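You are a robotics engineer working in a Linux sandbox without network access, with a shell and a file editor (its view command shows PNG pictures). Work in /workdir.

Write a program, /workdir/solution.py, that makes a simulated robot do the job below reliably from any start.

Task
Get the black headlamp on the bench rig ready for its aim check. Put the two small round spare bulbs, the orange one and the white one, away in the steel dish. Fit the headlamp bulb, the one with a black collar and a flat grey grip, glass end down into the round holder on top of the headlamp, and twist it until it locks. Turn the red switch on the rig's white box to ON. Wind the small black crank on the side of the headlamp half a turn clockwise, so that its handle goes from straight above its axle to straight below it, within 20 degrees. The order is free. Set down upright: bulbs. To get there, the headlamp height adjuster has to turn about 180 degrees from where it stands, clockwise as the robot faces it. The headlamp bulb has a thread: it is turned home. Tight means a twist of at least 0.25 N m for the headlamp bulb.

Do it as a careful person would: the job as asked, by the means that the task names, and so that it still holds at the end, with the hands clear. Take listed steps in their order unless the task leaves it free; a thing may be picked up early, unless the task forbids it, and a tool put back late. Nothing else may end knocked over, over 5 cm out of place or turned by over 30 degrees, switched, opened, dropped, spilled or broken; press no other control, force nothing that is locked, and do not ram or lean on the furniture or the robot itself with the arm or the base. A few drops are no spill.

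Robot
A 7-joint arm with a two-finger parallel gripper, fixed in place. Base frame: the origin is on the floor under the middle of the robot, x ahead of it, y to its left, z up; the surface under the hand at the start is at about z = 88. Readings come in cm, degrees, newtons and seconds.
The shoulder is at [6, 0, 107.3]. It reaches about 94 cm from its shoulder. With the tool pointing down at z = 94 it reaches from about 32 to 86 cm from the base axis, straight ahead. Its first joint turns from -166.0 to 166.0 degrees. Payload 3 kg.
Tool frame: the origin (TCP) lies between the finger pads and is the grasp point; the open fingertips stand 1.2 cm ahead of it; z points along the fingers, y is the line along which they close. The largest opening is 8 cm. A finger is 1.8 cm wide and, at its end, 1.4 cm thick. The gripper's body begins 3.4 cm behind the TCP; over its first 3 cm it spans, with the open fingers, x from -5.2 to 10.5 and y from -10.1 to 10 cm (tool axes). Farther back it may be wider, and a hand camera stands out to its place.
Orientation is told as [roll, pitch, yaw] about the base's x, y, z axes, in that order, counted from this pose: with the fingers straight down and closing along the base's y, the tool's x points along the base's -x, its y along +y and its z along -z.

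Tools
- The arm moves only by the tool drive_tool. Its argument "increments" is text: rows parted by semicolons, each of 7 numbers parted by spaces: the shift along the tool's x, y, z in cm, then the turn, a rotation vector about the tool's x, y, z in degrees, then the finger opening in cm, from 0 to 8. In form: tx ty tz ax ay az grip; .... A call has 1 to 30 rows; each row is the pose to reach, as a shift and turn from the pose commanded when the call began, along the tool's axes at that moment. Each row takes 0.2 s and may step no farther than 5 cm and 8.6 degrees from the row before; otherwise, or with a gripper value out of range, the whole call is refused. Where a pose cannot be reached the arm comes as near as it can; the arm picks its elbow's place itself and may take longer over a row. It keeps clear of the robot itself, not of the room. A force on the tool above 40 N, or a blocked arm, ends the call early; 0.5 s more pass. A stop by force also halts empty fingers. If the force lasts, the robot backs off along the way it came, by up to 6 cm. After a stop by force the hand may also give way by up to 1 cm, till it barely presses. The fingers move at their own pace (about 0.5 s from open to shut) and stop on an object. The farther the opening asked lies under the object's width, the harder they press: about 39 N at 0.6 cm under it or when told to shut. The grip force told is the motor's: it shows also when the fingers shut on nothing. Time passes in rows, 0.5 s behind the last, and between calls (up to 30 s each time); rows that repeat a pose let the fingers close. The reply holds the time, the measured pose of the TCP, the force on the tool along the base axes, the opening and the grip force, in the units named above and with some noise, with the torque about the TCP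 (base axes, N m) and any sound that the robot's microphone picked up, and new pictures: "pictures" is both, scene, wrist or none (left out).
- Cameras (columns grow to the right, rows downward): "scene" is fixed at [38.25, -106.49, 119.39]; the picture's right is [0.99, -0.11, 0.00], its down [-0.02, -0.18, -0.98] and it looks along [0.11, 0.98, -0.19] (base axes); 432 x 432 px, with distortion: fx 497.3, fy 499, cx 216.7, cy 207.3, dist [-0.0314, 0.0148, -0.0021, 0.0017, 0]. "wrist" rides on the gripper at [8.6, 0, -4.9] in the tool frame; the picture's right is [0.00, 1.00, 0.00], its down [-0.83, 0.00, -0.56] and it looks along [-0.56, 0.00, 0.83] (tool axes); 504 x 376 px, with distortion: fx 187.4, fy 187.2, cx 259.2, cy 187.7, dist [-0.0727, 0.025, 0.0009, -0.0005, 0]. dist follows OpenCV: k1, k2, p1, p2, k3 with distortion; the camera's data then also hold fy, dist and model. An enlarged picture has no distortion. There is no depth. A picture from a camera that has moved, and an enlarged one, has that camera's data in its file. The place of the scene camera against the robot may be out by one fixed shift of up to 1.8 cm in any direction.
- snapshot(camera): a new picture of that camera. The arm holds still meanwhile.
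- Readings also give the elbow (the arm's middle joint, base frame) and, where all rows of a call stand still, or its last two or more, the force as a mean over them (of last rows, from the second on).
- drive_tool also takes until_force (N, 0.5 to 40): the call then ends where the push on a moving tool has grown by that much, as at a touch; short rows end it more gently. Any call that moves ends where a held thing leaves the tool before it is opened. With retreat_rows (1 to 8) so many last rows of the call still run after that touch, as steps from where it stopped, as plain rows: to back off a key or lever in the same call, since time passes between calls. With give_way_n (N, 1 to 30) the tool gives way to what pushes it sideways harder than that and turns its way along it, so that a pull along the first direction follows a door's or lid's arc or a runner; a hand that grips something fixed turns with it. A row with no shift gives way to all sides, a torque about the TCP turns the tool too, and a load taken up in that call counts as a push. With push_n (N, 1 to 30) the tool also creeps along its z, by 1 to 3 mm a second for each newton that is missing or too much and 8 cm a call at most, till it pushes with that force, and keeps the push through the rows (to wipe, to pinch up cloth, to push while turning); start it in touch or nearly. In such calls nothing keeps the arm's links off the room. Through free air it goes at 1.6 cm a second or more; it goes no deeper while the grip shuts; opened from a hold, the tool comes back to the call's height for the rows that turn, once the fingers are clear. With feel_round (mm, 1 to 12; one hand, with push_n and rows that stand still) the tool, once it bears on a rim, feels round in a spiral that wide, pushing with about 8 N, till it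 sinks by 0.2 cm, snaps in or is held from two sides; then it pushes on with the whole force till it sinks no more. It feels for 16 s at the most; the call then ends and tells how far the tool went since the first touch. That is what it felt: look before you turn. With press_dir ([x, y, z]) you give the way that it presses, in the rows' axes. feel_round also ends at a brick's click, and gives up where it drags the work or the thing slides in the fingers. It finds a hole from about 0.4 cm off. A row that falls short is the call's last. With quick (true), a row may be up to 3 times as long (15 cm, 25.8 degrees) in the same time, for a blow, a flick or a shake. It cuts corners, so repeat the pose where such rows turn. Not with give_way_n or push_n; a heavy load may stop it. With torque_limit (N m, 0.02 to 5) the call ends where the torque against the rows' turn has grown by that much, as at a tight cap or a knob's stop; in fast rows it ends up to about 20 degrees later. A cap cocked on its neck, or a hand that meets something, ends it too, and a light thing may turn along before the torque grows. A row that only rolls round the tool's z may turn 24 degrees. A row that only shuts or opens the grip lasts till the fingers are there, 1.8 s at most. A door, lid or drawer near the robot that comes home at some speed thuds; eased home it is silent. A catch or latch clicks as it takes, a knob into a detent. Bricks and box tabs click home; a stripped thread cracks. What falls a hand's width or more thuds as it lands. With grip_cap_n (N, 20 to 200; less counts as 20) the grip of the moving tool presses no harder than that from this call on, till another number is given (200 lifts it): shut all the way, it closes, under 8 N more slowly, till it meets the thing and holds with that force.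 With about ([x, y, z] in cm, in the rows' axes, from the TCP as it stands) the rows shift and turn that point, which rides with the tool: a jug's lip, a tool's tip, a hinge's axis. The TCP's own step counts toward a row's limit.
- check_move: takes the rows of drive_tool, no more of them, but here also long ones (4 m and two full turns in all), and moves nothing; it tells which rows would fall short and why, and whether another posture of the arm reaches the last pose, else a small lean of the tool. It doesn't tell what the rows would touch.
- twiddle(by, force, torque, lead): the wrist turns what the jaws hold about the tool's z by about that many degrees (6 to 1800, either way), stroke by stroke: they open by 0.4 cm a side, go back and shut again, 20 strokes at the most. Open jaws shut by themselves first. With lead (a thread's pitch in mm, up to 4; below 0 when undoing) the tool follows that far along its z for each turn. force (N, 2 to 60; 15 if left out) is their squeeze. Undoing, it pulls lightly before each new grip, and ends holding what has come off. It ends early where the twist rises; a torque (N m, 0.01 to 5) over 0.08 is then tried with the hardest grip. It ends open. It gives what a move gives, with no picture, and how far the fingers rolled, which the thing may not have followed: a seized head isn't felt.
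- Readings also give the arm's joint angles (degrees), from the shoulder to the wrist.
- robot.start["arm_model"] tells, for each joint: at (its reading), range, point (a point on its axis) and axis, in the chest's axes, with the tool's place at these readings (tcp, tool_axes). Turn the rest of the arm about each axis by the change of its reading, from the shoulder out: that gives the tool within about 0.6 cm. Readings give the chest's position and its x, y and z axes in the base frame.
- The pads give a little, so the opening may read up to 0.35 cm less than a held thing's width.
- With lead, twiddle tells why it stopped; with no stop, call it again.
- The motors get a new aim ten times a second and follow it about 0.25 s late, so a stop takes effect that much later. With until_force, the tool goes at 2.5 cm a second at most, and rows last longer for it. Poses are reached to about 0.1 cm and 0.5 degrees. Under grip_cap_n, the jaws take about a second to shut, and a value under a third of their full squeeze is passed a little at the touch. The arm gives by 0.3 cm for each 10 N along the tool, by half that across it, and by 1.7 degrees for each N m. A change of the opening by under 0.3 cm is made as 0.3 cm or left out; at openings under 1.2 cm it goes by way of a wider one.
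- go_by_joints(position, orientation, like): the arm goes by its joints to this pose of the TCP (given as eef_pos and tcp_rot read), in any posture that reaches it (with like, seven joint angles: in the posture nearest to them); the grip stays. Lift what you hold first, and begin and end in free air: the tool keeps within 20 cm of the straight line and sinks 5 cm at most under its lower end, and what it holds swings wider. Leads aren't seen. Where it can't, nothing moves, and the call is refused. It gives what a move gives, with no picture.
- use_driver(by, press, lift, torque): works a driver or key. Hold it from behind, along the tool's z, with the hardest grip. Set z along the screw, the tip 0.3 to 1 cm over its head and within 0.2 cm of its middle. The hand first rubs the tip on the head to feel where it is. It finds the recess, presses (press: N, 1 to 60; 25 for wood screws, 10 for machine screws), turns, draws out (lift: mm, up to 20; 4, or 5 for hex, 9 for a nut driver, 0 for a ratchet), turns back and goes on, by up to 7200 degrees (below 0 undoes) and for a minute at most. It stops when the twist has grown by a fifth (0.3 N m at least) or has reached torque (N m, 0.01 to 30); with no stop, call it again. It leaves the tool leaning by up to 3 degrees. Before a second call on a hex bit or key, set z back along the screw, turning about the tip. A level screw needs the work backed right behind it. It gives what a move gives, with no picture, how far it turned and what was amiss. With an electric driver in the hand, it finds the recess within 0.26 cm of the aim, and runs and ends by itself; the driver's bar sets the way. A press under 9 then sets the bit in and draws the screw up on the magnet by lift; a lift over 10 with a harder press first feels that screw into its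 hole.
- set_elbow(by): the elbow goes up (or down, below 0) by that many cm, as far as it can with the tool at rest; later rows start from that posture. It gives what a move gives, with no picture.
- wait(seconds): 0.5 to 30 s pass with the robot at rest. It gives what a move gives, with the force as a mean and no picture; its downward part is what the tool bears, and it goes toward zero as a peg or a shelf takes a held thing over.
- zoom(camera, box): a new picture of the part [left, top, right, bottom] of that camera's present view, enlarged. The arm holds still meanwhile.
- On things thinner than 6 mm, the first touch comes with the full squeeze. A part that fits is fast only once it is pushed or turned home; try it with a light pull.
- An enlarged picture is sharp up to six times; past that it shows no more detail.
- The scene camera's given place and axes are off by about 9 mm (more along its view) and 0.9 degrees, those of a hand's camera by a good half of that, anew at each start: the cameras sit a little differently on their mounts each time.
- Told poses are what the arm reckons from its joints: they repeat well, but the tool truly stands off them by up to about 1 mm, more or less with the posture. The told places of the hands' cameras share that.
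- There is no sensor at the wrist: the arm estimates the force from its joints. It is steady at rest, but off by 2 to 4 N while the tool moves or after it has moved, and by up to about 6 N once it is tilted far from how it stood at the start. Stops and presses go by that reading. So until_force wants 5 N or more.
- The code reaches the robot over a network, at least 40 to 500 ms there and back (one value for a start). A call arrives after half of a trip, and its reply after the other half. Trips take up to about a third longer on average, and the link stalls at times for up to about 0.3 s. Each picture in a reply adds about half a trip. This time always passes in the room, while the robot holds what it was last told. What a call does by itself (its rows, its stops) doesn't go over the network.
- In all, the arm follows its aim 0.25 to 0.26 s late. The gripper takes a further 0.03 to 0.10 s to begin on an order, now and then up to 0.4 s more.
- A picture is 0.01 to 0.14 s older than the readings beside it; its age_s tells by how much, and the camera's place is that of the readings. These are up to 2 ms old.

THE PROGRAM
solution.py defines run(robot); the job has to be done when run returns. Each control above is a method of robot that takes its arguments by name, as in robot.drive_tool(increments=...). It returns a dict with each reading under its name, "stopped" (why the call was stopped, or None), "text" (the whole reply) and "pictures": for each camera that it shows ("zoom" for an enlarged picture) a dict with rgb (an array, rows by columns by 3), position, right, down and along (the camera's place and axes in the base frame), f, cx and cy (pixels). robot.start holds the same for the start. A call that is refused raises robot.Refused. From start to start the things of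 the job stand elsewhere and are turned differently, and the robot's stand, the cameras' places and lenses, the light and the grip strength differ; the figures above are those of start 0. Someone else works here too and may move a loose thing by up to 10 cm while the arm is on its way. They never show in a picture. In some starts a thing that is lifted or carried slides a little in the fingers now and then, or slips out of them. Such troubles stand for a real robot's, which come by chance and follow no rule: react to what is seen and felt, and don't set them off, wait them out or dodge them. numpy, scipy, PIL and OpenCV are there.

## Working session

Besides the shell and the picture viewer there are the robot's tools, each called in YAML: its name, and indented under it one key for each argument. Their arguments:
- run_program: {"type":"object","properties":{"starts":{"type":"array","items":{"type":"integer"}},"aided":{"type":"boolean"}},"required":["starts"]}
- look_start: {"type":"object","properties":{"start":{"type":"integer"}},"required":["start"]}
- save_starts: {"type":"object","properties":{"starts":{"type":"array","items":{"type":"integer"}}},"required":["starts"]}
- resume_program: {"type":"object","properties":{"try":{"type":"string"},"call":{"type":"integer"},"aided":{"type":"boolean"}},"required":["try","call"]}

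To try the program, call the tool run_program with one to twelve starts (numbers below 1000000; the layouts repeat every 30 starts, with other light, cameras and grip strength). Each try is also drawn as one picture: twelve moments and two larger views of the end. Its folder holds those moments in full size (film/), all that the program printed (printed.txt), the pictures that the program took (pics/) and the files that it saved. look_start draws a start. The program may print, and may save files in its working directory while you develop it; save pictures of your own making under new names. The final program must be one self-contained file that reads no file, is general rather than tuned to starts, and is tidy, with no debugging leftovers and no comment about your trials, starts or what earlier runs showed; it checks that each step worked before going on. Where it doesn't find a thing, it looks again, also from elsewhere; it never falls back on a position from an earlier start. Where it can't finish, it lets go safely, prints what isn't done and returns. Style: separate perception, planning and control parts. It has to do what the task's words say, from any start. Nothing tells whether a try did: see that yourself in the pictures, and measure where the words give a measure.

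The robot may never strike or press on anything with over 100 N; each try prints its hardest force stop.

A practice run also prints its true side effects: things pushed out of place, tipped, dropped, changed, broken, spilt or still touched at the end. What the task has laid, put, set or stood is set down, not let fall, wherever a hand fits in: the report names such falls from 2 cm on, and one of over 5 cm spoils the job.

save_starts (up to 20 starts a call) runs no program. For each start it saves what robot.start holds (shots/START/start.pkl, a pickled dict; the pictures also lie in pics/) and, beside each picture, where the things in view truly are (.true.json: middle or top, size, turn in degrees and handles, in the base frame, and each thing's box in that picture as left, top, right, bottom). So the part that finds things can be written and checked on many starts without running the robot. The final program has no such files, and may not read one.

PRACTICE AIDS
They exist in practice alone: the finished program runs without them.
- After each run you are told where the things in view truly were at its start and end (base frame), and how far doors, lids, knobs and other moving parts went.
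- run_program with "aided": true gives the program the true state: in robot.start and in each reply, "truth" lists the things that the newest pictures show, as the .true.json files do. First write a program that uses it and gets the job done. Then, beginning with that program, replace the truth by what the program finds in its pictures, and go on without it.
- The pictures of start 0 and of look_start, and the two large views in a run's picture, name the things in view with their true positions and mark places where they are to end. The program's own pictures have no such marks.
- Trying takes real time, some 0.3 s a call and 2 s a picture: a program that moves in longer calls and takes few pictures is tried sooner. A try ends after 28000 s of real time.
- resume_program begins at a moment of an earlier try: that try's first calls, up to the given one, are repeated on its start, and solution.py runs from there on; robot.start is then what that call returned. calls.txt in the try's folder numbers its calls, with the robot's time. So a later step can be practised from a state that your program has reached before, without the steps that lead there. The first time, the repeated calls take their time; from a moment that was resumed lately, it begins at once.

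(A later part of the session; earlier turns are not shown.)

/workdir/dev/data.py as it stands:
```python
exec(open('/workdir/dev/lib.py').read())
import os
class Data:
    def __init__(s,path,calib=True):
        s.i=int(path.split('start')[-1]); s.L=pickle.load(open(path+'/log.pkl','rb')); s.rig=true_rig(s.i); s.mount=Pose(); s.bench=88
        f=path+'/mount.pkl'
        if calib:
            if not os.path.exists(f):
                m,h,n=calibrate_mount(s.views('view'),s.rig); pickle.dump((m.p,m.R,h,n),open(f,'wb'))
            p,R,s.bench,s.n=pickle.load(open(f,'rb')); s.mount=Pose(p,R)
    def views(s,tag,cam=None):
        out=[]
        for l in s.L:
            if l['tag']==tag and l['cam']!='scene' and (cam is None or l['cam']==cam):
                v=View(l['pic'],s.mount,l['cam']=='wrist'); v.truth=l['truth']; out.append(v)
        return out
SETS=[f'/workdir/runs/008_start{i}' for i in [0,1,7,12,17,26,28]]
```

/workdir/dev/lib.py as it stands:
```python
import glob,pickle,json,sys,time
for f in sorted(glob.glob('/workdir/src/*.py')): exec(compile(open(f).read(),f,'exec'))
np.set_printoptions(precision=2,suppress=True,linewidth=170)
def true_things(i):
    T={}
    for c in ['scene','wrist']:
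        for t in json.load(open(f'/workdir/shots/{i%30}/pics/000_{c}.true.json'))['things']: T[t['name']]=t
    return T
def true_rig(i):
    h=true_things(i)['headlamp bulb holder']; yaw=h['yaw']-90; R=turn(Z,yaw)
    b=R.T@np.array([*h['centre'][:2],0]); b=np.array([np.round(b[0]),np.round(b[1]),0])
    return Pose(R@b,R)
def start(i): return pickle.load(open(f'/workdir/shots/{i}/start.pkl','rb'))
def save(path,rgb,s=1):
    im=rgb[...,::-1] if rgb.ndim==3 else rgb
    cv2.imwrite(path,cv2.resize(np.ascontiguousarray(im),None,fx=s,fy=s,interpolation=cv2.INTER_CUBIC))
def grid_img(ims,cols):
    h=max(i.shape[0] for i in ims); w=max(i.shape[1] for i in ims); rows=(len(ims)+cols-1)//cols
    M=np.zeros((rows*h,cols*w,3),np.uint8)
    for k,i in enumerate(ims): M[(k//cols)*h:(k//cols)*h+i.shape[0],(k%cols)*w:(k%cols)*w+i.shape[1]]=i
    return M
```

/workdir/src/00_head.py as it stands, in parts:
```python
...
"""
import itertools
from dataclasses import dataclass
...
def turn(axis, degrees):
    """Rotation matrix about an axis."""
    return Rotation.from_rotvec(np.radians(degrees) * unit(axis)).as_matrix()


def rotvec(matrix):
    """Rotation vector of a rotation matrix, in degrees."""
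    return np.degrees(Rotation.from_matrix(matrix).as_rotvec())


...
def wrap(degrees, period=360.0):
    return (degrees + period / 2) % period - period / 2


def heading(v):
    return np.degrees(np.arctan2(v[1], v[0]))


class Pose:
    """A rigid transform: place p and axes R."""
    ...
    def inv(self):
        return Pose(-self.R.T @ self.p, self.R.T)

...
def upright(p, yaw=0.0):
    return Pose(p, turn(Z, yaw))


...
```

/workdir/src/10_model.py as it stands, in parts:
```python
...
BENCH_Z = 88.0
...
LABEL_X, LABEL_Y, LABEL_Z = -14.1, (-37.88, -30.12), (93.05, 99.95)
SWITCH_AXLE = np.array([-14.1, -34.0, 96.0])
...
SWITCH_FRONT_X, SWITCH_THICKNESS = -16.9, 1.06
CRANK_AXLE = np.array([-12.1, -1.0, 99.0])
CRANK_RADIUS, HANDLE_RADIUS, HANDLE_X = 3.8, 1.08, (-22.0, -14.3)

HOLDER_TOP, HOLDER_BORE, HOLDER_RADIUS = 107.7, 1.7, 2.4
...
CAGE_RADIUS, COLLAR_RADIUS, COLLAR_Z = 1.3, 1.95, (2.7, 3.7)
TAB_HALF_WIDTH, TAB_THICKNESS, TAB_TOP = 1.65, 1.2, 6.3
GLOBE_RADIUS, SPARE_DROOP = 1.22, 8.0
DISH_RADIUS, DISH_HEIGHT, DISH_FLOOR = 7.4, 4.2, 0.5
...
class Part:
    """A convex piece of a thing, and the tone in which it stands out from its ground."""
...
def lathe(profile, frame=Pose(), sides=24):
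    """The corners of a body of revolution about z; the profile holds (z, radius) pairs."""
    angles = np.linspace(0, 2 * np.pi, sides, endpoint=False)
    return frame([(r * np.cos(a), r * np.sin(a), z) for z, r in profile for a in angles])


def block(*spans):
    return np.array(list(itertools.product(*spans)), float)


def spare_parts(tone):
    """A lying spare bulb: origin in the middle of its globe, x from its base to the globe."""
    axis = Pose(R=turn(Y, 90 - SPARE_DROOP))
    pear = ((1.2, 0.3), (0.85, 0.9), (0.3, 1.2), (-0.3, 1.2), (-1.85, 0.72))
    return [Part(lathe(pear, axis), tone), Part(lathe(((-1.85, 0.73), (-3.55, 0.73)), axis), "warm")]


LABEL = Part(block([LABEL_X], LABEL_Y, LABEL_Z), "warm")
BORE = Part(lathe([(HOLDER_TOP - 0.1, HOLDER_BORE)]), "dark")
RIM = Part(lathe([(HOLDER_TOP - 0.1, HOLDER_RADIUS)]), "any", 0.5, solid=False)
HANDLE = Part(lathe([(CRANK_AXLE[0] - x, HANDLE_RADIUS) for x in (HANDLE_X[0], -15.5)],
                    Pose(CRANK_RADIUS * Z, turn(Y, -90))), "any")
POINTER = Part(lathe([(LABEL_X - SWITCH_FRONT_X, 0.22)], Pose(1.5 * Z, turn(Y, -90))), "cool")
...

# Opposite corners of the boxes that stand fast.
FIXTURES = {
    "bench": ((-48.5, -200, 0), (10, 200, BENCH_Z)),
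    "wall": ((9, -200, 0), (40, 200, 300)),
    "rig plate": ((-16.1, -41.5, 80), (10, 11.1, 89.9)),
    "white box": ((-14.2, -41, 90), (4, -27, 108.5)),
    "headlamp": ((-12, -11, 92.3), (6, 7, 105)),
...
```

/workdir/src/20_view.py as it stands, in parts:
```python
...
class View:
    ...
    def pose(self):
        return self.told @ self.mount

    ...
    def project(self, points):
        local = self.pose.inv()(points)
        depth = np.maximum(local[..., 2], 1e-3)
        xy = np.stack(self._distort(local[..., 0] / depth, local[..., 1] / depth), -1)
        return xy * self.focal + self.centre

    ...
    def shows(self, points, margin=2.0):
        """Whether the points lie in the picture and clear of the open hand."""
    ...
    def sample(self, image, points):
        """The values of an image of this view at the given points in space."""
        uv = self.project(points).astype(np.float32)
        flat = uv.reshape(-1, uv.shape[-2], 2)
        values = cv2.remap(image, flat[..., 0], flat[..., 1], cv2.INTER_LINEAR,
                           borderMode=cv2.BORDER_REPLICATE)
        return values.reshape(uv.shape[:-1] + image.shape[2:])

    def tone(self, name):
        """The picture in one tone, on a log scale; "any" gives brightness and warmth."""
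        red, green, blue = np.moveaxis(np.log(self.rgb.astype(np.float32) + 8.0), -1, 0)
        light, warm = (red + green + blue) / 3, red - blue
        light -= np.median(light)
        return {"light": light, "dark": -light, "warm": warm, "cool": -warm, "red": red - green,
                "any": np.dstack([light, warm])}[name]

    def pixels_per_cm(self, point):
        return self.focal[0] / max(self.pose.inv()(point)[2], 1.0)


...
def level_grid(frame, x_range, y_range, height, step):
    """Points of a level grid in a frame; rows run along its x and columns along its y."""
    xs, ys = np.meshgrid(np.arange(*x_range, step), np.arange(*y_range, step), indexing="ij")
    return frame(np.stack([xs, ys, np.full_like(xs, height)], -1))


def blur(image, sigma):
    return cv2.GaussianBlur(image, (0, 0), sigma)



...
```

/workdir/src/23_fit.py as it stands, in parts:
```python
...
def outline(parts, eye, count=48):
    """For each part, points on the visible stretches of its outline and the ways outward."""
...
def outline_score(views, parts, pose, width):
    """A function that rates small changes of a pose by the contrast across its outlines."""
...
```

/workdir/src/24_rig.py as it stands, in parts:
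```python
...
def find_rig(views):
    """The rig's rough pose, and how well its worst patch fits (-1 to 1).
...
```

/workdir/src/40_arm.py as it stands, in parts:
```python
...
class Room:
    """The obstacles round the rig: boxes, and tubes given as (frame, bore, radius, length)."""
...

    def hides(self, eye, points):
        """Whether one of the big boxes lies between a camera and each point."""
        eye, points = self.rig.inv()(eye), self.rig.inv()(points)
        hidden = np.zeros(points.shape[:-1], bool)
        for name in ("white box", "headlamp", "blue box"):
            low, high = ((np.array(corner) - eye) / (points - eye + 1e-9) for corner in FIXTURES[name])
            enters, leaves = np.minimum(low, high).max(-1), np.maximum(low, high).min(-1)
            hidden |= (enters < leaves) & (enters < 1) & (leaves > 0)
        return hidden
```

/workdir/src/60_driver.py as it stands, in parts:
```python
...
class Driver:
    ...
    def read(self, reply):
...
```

```bash
cd /workdir; cat >> dev/data.py <<'E'
def draw(v,parts,pose,s=1):
    im=cv2.resize(np.clip(255*(v.rgb/255.)**0.75,0,255).astype(np.uint8),None,fx=s,fy=s)
    for P,_ in outline(parts,pose.inv()(v.pose.p)):
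        if len(P):
            for uv in (v.project(pose(P))+.5)*s-.5: cv2.circle(im,tuple(np.round(uv*16).astype(int).tolist()),16,(0,255,0),-1,cv2.LINE_AA,4)
    return im
E
cat > dev/r3.py <<'E'
exec(open('/workdir/dev/data.py').read())
def err(rig,r): e=rig.inv()@r; return '%s %s %5.2f'%(e([-14,-34,96])-[-14,-34,96],e.p,heading(e.R[:,0]))
ims=[]
for p in SETS:
    D=Data(p); vs=D.views('view'); lab=D.views('label'); hol=D.views('holder'); t=time.time()
    r0,f=find_rig(D.views('lookout')+vs)
    piv=Pose(SWITCH_AXLE)
    sh=lambda parts,piv:[Part(piv.inv()(q.corners),q.tone,q.weight,q.solid) for q in parts]
    r1,q1=fit(lab[:1],sh([LABEL],piv),r0@piv,(.5,.5,.2,0,0,1)); r1=r1@piv.inv()
    r2,q2=fit(lab[1:],sh([LABEL],piv),r0@piv,(.5,.5,.2,0,0,1)); r2=r2@piv.inv()
    print(D.i,'rough',err(D.rig,r0),'| lab',err(D.rig,r1),round(q1,2),'|',err(D.rig,r2),round(q2,2),round(time.time()-t,1))
    for h in [hol[:1],hol[1:],hol]:
        r3,q3=fit(h,[BORE,RIM],r0,(.6,.6,.1 if len(h)>1 else 0,0,0,0),(.4,.15,.06)); print('    holder',(D.rig.inv()@r3).p,round(q3,2),end='')
    print()
    cr=D.views('crank')
    c,q=fit(cr[1:],[HANDLE],D.rig@Pose(CRANK_AXLE),(.2,.2,.2,0,0,0)); print('    crank',(D.rig.inv()@c).p-CRANK_AXLE,round(q,2),end='')
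    for k in range(3):
        sc=outline_score(cr[k:k+1],[HANDLE],D.rig@Pose(CRANK_AXLE),.2); c,q=fit(cr[k:k+1],[HANDLE],D.rig@Pose(CRANK_AXLE),(0,0,0,25,0,0)); print(' ang',rotvec(D.rig.R.T@c.R)[0].round(1),round(q,2),end='')
    sw,q=fit(lab[1:],[POINTER],D.rig@Pose(SWITCH_AXLE,turn(X,-45)),(0,0,0,20,0,0)); print(' switch',rotvec(D.rig.R.T@sw.R)[0].round(1),round(q,2))
    if len(ims)<12: ims+=[draw(hol[0],[BORE,RIM],r3),draw(hol[1],[BORE,RIM],r3),draw(cr[2],[HANDLE],c),draw(lab[1],[POINTER],sw)]
save('dev/m1.png',grid_img(ims,4))
E
python dev/r3.py
```

```text
0 rough [0.01 0.1  0.  ] [0.05 0.08 0.  ] -0.07 | lab [-0.09  0.07 -0.  ] [ 0.09 -0.   -0.  ] -0.30 0.65 | [-0.01  0.02  0.03] [ 0.11 -0.03  0.03] -0.21 0.66 1.3
    holder [0.28 0.01 0.  ] 0.62    holder [0.19 0.23 0.  ] 0.6    holder [0.02 0.01 0.15] 0.65
    crank [-0.08  0.04  0.13] 0.56 ang 0.5 0.26 ang 7.0 0.43 ang 0.0 0.45 switch -41.2 0.56
1 rough [ 0.05 -0.26  0.  ] [-0.46 -0.06  0.  ]  0.86 | lab [-0.13  0.19  0.02] [0.13 0.08 0.02] -0.43 0.64 | [ 0.02  0.11 -0.03] [ 0.09  0.08 -0.03] -0.12 0.66 1.0
    holder [0.16 0.1  0.  ] 0.62    holder [0.12 0.29 0.  ] 0.6    holder [-0.05  0.11  0.13] 0.65
    crank [-0.09  0.09  0.04] 0.57 ang -1.1 0.28 ang 0.3 0.55 ang -1.2 0.46 switch -45.4 0.63
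7 rough [-0.09  0.24  0.  ] [-0.06  0.23  0.  ] -0.06 | lab [-0.14  0.14 -0.05] [ 0.19  0.   -0.05] -0.56 0.64 | [-0.01  0.15 -0.14] [ 0.2   0.06 -0.14] -0.36 0.66 1.1
    holder [0.1  0.13 0.  ] 0.62    holder [0.02 0.18 0.  ] 0.62    holder [-0.01  0.13  0.04] 0.65
    crank [-0.08  0.17 -0.04] 0.55 ang -1.7 0.3 ang -2.1 0.47 ang -2.5 0.46 switch -49.7 0.51
12 rough [ 0.15 -0.48  0.  ] [-0.22 -0.33  0.  ]  0.63 | lab [-0.11 -0.01  0.01] [ 0.2  -0.14  0.01] -0.52 0.64 | [-0.07 -0.05 -0.03] [-0.32  0.05 -0.03]  0.42 0.66 1.1
    holder [ 0.13 -0.01  0.  ] 0.62    holder [0.13 0.15 0.  ] 0.61    holder [-0.01 -0.01  0.1 ] 0.65
    crank [-0.16 -0.01  0.13] 0.56 ang 1.4 0.27 ang 8.9 0.4 ang 0.4 0.45 switch -37.6 0.24
17 rough [ 0.03 -0.2   0.  ] [ 0.12 -0.24  0.  ] -0.15 | lab [-0.03 -0.12 -0.17] [ 0.12 -0.18 -0.17] -0.26 0.63 | [-0.03 -0.08 -0.14] [ 0.06 -0.12 -0.14] -0.16 0.65 1.1
    holder [-0.   -0.17  0.  ] 0.61    holder [ 0.   -0.16  0.  ] 0.6    holder [ 0.   -0.16 -0.  ] 0.64
    crank [ 0.   -0.15  0.07] 0.51 ang 1.7 0.3 ang 4.5 0.46 ang 2.3 0.42 switch -40.5 -0.01
26 rough [-0.29  0.3   0.  ] [-0.12  0.23  0.  ] -0.30 | lab [-0.15  0.03 -0.1 ] [-0.09  0.01 -0.1 ] -0.09 0.64 | [-0.11  0.   -0.1 ] [-0.27  0.07 -0.1 ]  0.26 0.66 1.1
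    holder [ 0.03 -0.01  0.  ] 0.62    holder [-0.04  0.08  0.  ] 0.61    holder [-0.09 -0.01  0.06] 0.65
    crank [-0.18  0.03  0.09] 0.55 ang 0.4 0.32 ang 2.9 0.5 ang -0.2 0.46 switch -41.7 0.22
28 rough [ 0.35 -0.23  0.  ] [ 0.29 -0.2   0.  ]  0.11 | lab [ 0.05  0.05 -0.06] [ 0.06  0.05 -0.06] -0.01 0.65 | [ 0.02  0.06 -0.07] [-0.08  0.1  -0.07]  0.16 0.65 1.0
    holder [0.27 0.06 0.  ] 0.62    holder [0.13 0.11 0.  ] 0.61    holder [0.11 0.05 0.06] 0.63
    crank [-0.11  0.07  0.58] 0.49 ang -0.3 0.23 ang 0.0 0.0 ang -0.9 0.49 switch -44.7 0.43
```

View /workdir/dev/m1.png

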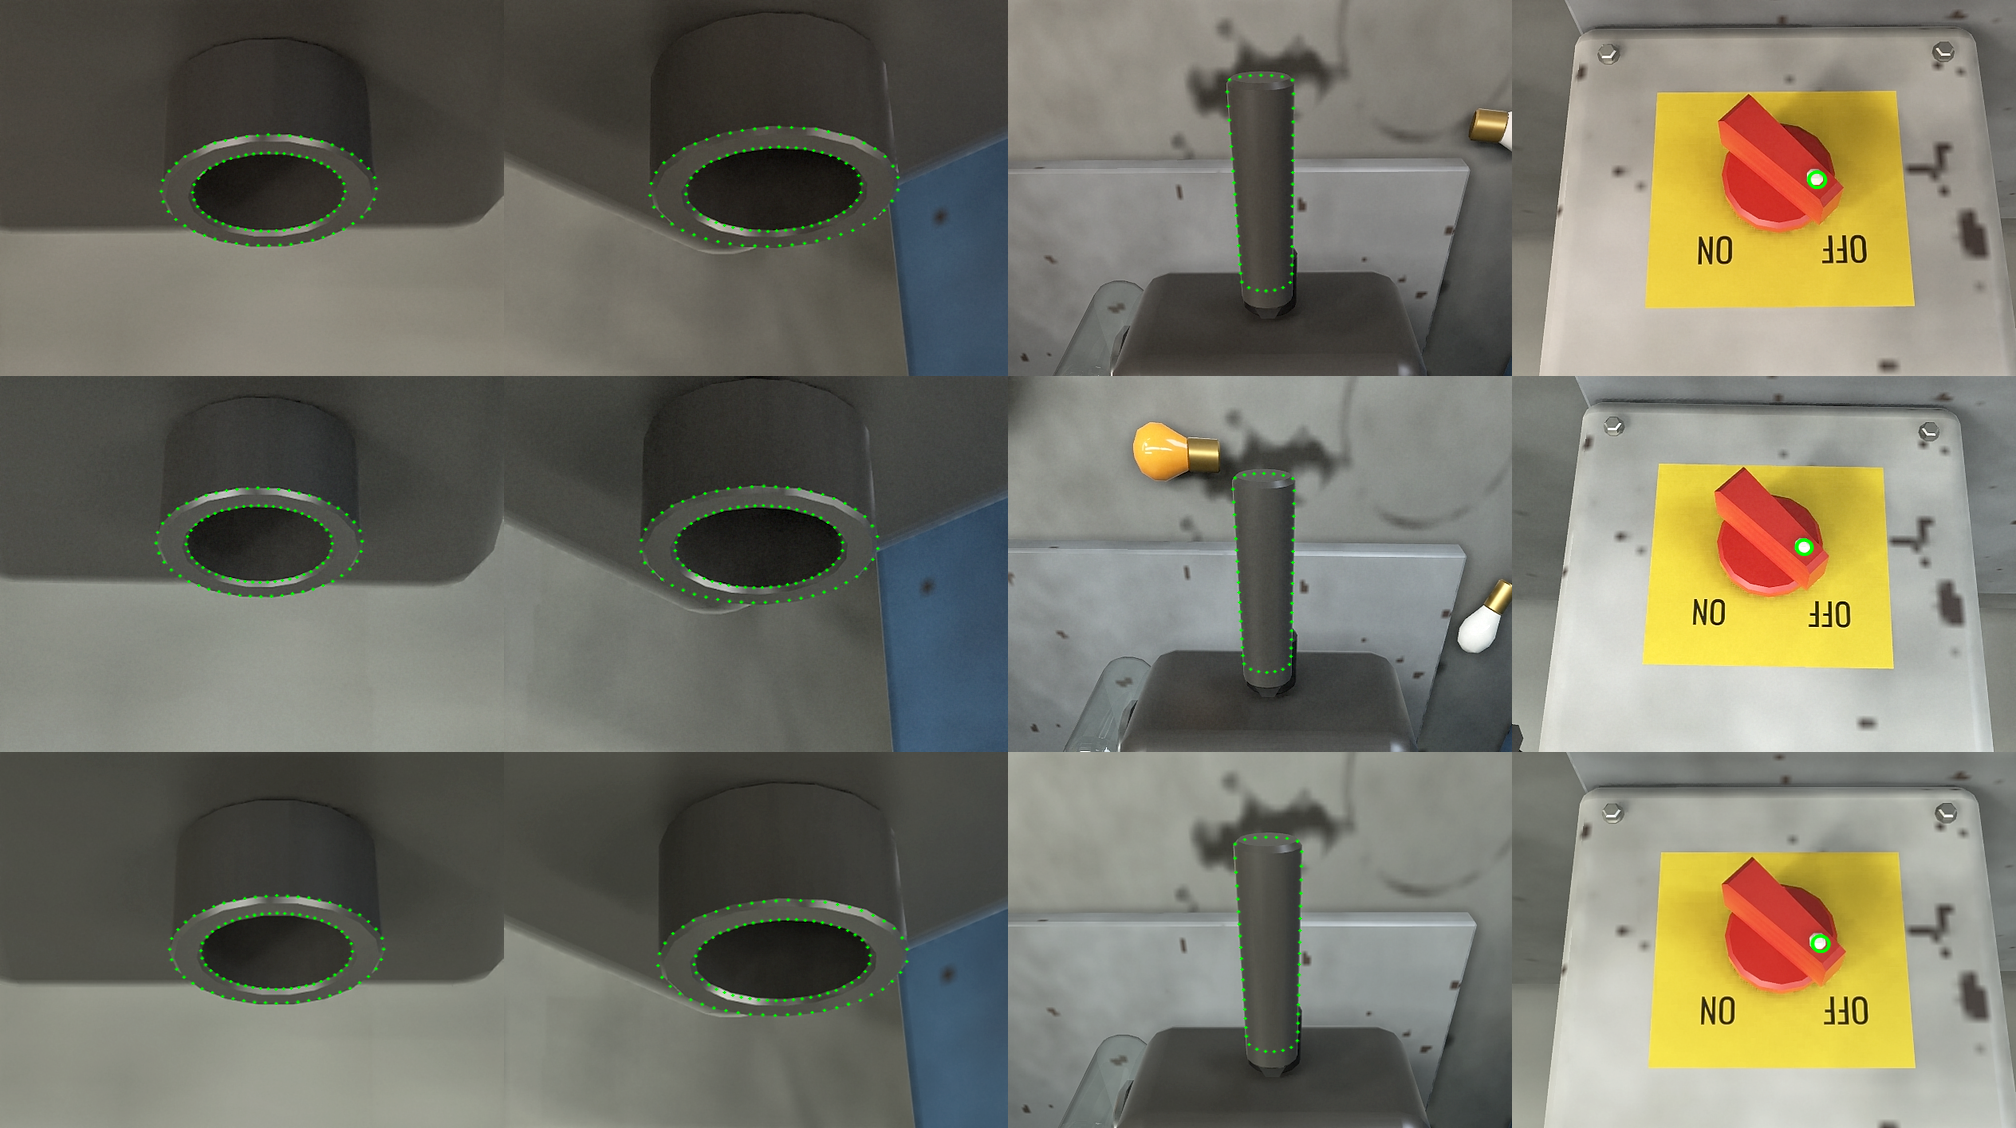

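```bash
cd /workdir; python - <<'E'
s=open('/workdir/src/10_model.py').read()
a=s.index('def spare_parts'); b=s.index('# Opposite corners')
s=s[:a]+'''LABEL = Part(block([0], np.subtract(LABEL_Y, SWITCH_AXLE[1]), np.subtract(LABEL_Z, SWITCH_AXLE[2])), "warm")
POINTER = Part(lathe([(LABEL_X - SWITCH_FRONT_X, 0.22)], Pose(1.45 * Z, turn(Y, -90))), "cool")
HOLDER = [Part(lathe([(0, HOLDER_BORE)]), "dark"), Part(lathe([(0, HOLDER_RADIUS)]), "any", 0.5, False)]
HANDLE = Part(lathe([(CRANK_AXLE[0] - x, HANDLE_RADIUS) for x in (HANDLE_X[0], -15.5)],
                    Pose(CRANK_RADIUS * Z, turn(Y, -90))), "any")


@dataclass
class Kind:
    """A loose thing. Marks are (tone, points) by which it is spotted, at any of the yaws."""
    parts: list
    marks: list
    yaws: range
    rest_height: float = 0.0


def spare_kind(tone, globe_mark):
    """A lying spare bulb: origin in the middle of its globe, x from its base to the globe."""
    axis = Pose(R=turn(Y, 90 - SPARE_DROOP))
    pear = lathe(((1.2, 0.3), (0.85, 0.9), (0.3, 1.2), (-0.3, 1.2), (-1.85, 0.72)), axis)
    base = lathe(((-1.85, 0.73), (-3.55, 0.73)), axis)
    marks = [(globe_mark, block((-0.5, 0.5), (-0.5, 0.5), [0])), ("warm", axis(block([0], [0], (-2.4, -3.1))))]
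    return Kind([Part(pear, tone), Part(base, "warm")], marks, range(0, 360, 20), GLOBE_RADIUS)


KINDS = {
    "orange bulb": spare_kind("warm", "red"),
    "white bulb": spare_kind("any", "pale"),
    "dish": Kind([Part(lathe([(DISH_HEIGHT, DISH_RADIUS)], sides=48), "any")],
                 [("edge", lathe([(DISH_HEIGHT, DISH_RADIUS)]))], range(1)),
    "headlamp bulb": Kind(
        [Part(lathe([(z, COLLAR_RADIUS) for z in COLLAR_Z]), "dark"),
         Part(block((-TAB_HALF_WIDTH, TAB_HALF_WIDTH), (-TAB_THICKNESS / 2, TAB_THICKNESS / 2),
                    (COLLAR_Z[1], TAB_TOP)), "light")],
        [("dark", lathe([(3.3, 1.6)], sides=10)), ("light", block((-1, 0, 1), [0], (5.0, 5.8)))],
        range(0, 180, 30)),
}

'''+s[b:]
s=s.replace('HANDLE_X = 3.8, 1.08, (-22.0, -14.3)','HANDLE_X = 3.8, 1.06, (-22.1, -14.3)')
open('/workdir/src/10_model.py','w').write(s)
s=open('/workdir/src/20_view.py').read()
a=s.index('    def tone'); b=s.index('    def pixels_per_cm')
s=s[:a]+'''    @functools.cached_property
    def tones(self):
        """The picture in several tones, on a log scale; "any" holds brightness and warmth."""
        red, green, blue = np.moveaxis(np.log(self.rgb.astype(np.float32) + 8.0), -1, 0)
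        light, warm = (red + green + blue) / 3, red - blue
        light -= np.median(light)
        return {"light": light, "dark": -light, "warm": warm, "cool": -warm, "red": red - green,
                "pale": light - np.abs(warm), "edge": 3 * np.abs(light - blur(light, 1.5)),
                "any": np.dstack([light, warm])}

'''+s[b:]
open('/workdir/src/20_view.py','w').write(s)
import re,glob
for f in glob.glob('/workdir/src/*.py'):
    s=open(f).read(); s=re.sub(r'view\.tone\(([^()]*)\)',r'view.tones[\1]',s); s=s.replace('import itertools','import functools\nimport itertools') if 'import functools' not in s else s; open(f,'w').write(s)
s=open('/workdir/src/40_arm.py').read()
s=s.replace('''    def hides(self''','''    def support(self, points):
        """The height of what a small thing would lie on at each of the points."""
        x, y, _ = np.moveaxis(self.rig.inv()(points), -1, 0)
        height = np.full(x.shape, BENCH_Z)
        for low, high in (FIXTURES["rig plate"], FIXTURES["blue plate"]):
            height[(x > low[0]) & (y > low[1]) & (y < high[1])] = high[2]
        if "dish" in self.tubes:
            frame, bore, *_ = self.tubes["dish"]
            height[np.hypot(x - frame.p[0], y - frame.p[1]) < bore] += DISH_FLOOR
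        return height + self.rig.p[2]

    def hides(self''')
open('/workdir/src/40_arm.py','w').write(s)
E
cat > src/26_loose.py <<'E'


# ---- Loose things ----------------------------------------------------------------------

def mark_evidence(kind, view, places):
    """How strongly a view shows a thing's marks: one row for each yaw, one column a place."""
    scale = view.focal[0] / max(view.pose.p[2] - BENCH_Z, 8.0)
    groups = []
    for tone, points in kind.marks:
        image = blur(view.tones[tone], 1.0) - blur(view.tones[tone], 2.0 * scale)
        image = image / (np.abs(image) + 0.25)
        groups.append([view.sample(image, places[:, None] + points @ turn(Z, yaw).T).mean(1)
                       for yaw in kind.yaws])
    return np.min(groups, 0) + 0.3 * np.mean(groups, 0)


def spot(kind, views, room, count):
    """The likeliest poses of a thing on the bench, well apart from one another."""
    places = level_grid(room.rig, (-49, -3), (-52, 52), BENCH_Z, 0.5).reshape(-1, 3)
    places[:, 2] = (room.support(places) if kind.rest_height else room.rig.p[2] + BENCH_Z) + kind.rest_height
    total, looks = np.zeros((len(kind.yaws), len(places))), np.full(len(places), 0.5)
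    for view in views:
        middles = places + np.mean([points.mean(0)[2] for _, points in kind.marks]) * Z
        seen = view.shows(middles, 6) & ~room.hides(view.pose.p, middles)
        seen &= np.linalg.norm(middles - view.pose.p, axis=1) < 55
        if seen.any():
            total[:, seen] += mark_evidence(kind, view, places[seen])
            looks += seen
    evidence, found = total / looks, []
    for _ in range(count):
        yaw, place = np.unravel_index(evidence.argmax(), evidence.shape)
        found.append((upright(places[place], kind.yaws[yaw]), evidence[yaw, place]))
        evidence[:, np.linalg.norm(places - places[place], axis=1) < 2.5] = -np.inf
    return found
E
cat > dev/l1.py <<'E'
exec(open('/workdir/dev/data.py').read())
TN={'orange bulb':'indicator bulb','white bulb':'brake light bulb','dish':'steel parts dish','headlamp bulb':'headlamp bulb'}
def true_pose(n,T):
    t=T[TN[n]]; c=np.array(t['centre']); c[2]=t['foot_top_z'][0]
    if KINDS[n].rest_height: return upright(c+1.2*turn(Z,t['yaw'])@X+1.22*Z,t['yaw'])
    return upright(c,t['yaw'])
def perr(n,P,T):
    Q=true_pose(n,T); e=Q.inv()@P; return e.p,wrap(heading(e.R[:,0]),360 if KINDS[n].rest_height else 180) if n!='dish' else 0
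if __name__=='__main__':
  for p in SETS:
    D=Data(p); vs=D.views('view'); room=Room(D.rig,np.array([6,0,107.3])); T=vs[-1].truth
    for n,k in KINDS.items():
        t=time.time(); c=spot(k,vs,room,3); t=time.time()-t; e,a=perr(n,c[0][0],T)
        single=''
        for v in vs:
            Q=true_pose(n,T)
            if v.shows(Q.p[None]+[0,0,3 if not k.rest_height else 0],8)[0] and not room.hides(v.pose.p,Q.p[None])[0] and np.linalg.norm(Q.p-v.pose.p)<52:
                cs=spot(k,[v],room,5); hit=[j for j,(P,s) in enumerate(cs) if np.linalg.norm(perr(n,P,T)[0])<1.2]; single+=str(hit[0]) if hit else 'X'
        print(D.i,n[:6],e[:2],round(a),np.array([x[1] for x in c]),round(t,1),single)
E
python dev/l1.py
```

```text
0 orange [-69.24  10.27] -111 [0.6  0.57 0.55] 0.6 1X00
0 white  [-0.29 -0.12] -5 [0.83 0.67 0.63] 0.6 000
0 dish [-0.17 -0.15] 0 [0.59 0.16 0.11] 0.2 000000
0 headla [0.  0.5] 0 [0.43 0.32 0.28] 0.5 100X120
1 orange [-0.05  0.1 ] -10 [0.62 0.56 0.54] 0.7 10040002
1 white  [0.11 0.27] 0 [0.8  0.58 0.57] 0.6 00
1 dish [0.15 0.13] 0 [0.52 0.13 0.12] 0.2 00000
1 headla [-0.5   0.03] 15 [0.48 0.34 0.32] 0.5 3001X100
7 orange [ 0.31 -0.31] 5 [0.59 0.57 0.53] 0.6 04001
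7 white  [-0.71 -0.08] -5 [0.76 0.69 0.59] 0.6 00
7 dish [-0.32  0.01] 0 [0.45 0.12 0.1 ] 0.2 000
7 headla [-0.49 -0.01] 15 [0.46 0.3  0.27] 0.4 X0X2010
12 orange [-20.75 -31.77] 126 [0.6  0.57 0.55] 0.6 0004000
12 white  [-0.28 -0.1 ] 10 [0.69 0.64 0.6 ] 0.6 00
12 dish [-0.25  0.14] 0 [0.54 0.1  0.1 ] 0.2 0000
12 headla [0.49 0.01] -15 [0.48 0.36 0.35] 0.5 X000X011
17 orange [0.45 0.25] 6 [0.59 0.57 0.54] 0.6 0X40001
17 white  [ 0.17 -0.57] -12 [0.8  0.56 0.55] 0.6 000
17 dish [ 0.28 -0.23] 0 [0.42 0.1  0.1 ] 0.3 000
17 headla [-0.5  0. ] 30 [0.4  0.35 0.34] 0.5 X01X000
26 orange [0.37 0.05] 12 [0.66 0.58 0.56] 0.6 0X4001
26 white  [-0.05 -0.15] 5 [0.87 0.58 0.56] 0.6 0000000
26 dish [-0.15 -0.45] 0 [0.48 0.11 0.1 ] 0.2 000
26 headla [-0.01 -0.04] 15 [0.47 0.36 0.34] 0.5 X002X000
28 orange [0.45 0.3 ] -5 [0.68 0.58 0.57] 0.6 00040000
28 white  [-0.03 -0.03] -4 [0.75 0.59 0.57] 0.6 0000001
28 dish [-0.06  0.05] 0 [0.48 0.11 0.1 ] 0.2 00
28 headla [-0.44  0.01] 15 [0.43 0.35 0.35] 0.5 X002X000
```

```bash
cd /workdir; wc -l src/*.py dev/*.py
```

```text
  109 src/00_head.py
  101 src/10_model.py
  106 src/20_view.py
   64 src/22_calib.py
   64 src/23_fit.py
   54 src/24_rig.py
   34 src/26_loose.py
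  212 src/40_arm.py
  134 src/42_plan.py
   58 src/44_moves.py
   80 src/60_driver.py
   47 src/62_pilot.py
   44 dev/base0.py
   11 dev/c1.py
   17 dev/c2.py
   32 dev/c3.py
   12 dev/c4.py
   17 dev/c5.py
   26 dev/c6.py
   23 dev/data.py
   26 dev/e1.py
   24 dev/e2.py
   14 dev/e3.py
   22 dev/e4.py
   27 dev/e5.py
   27 dev/e6.py
   15 dev/h1.py
   26 dev/k1.py
   30 dev/k2.py
   36 dev/k3.py
    9 dev/k4.py
   19 dev/l1.py
   21 dev/lib.py
   17 dev/mont.py
   13 dev/p1.py
   14 dev/r0.py
    7 dev/r1.py
   11 dev/r2.py
   21 dev/r3.py
   23 dev/sim.py
   19 dev/tab.py
   15 dev/tab2.py
   30 dev/tools.py
    9 dev/v1.py
    5 dev/v2.py
    9 dev/v3.py
    6 dev/v4.py
    2 dev/v5.py
 1742 total
```

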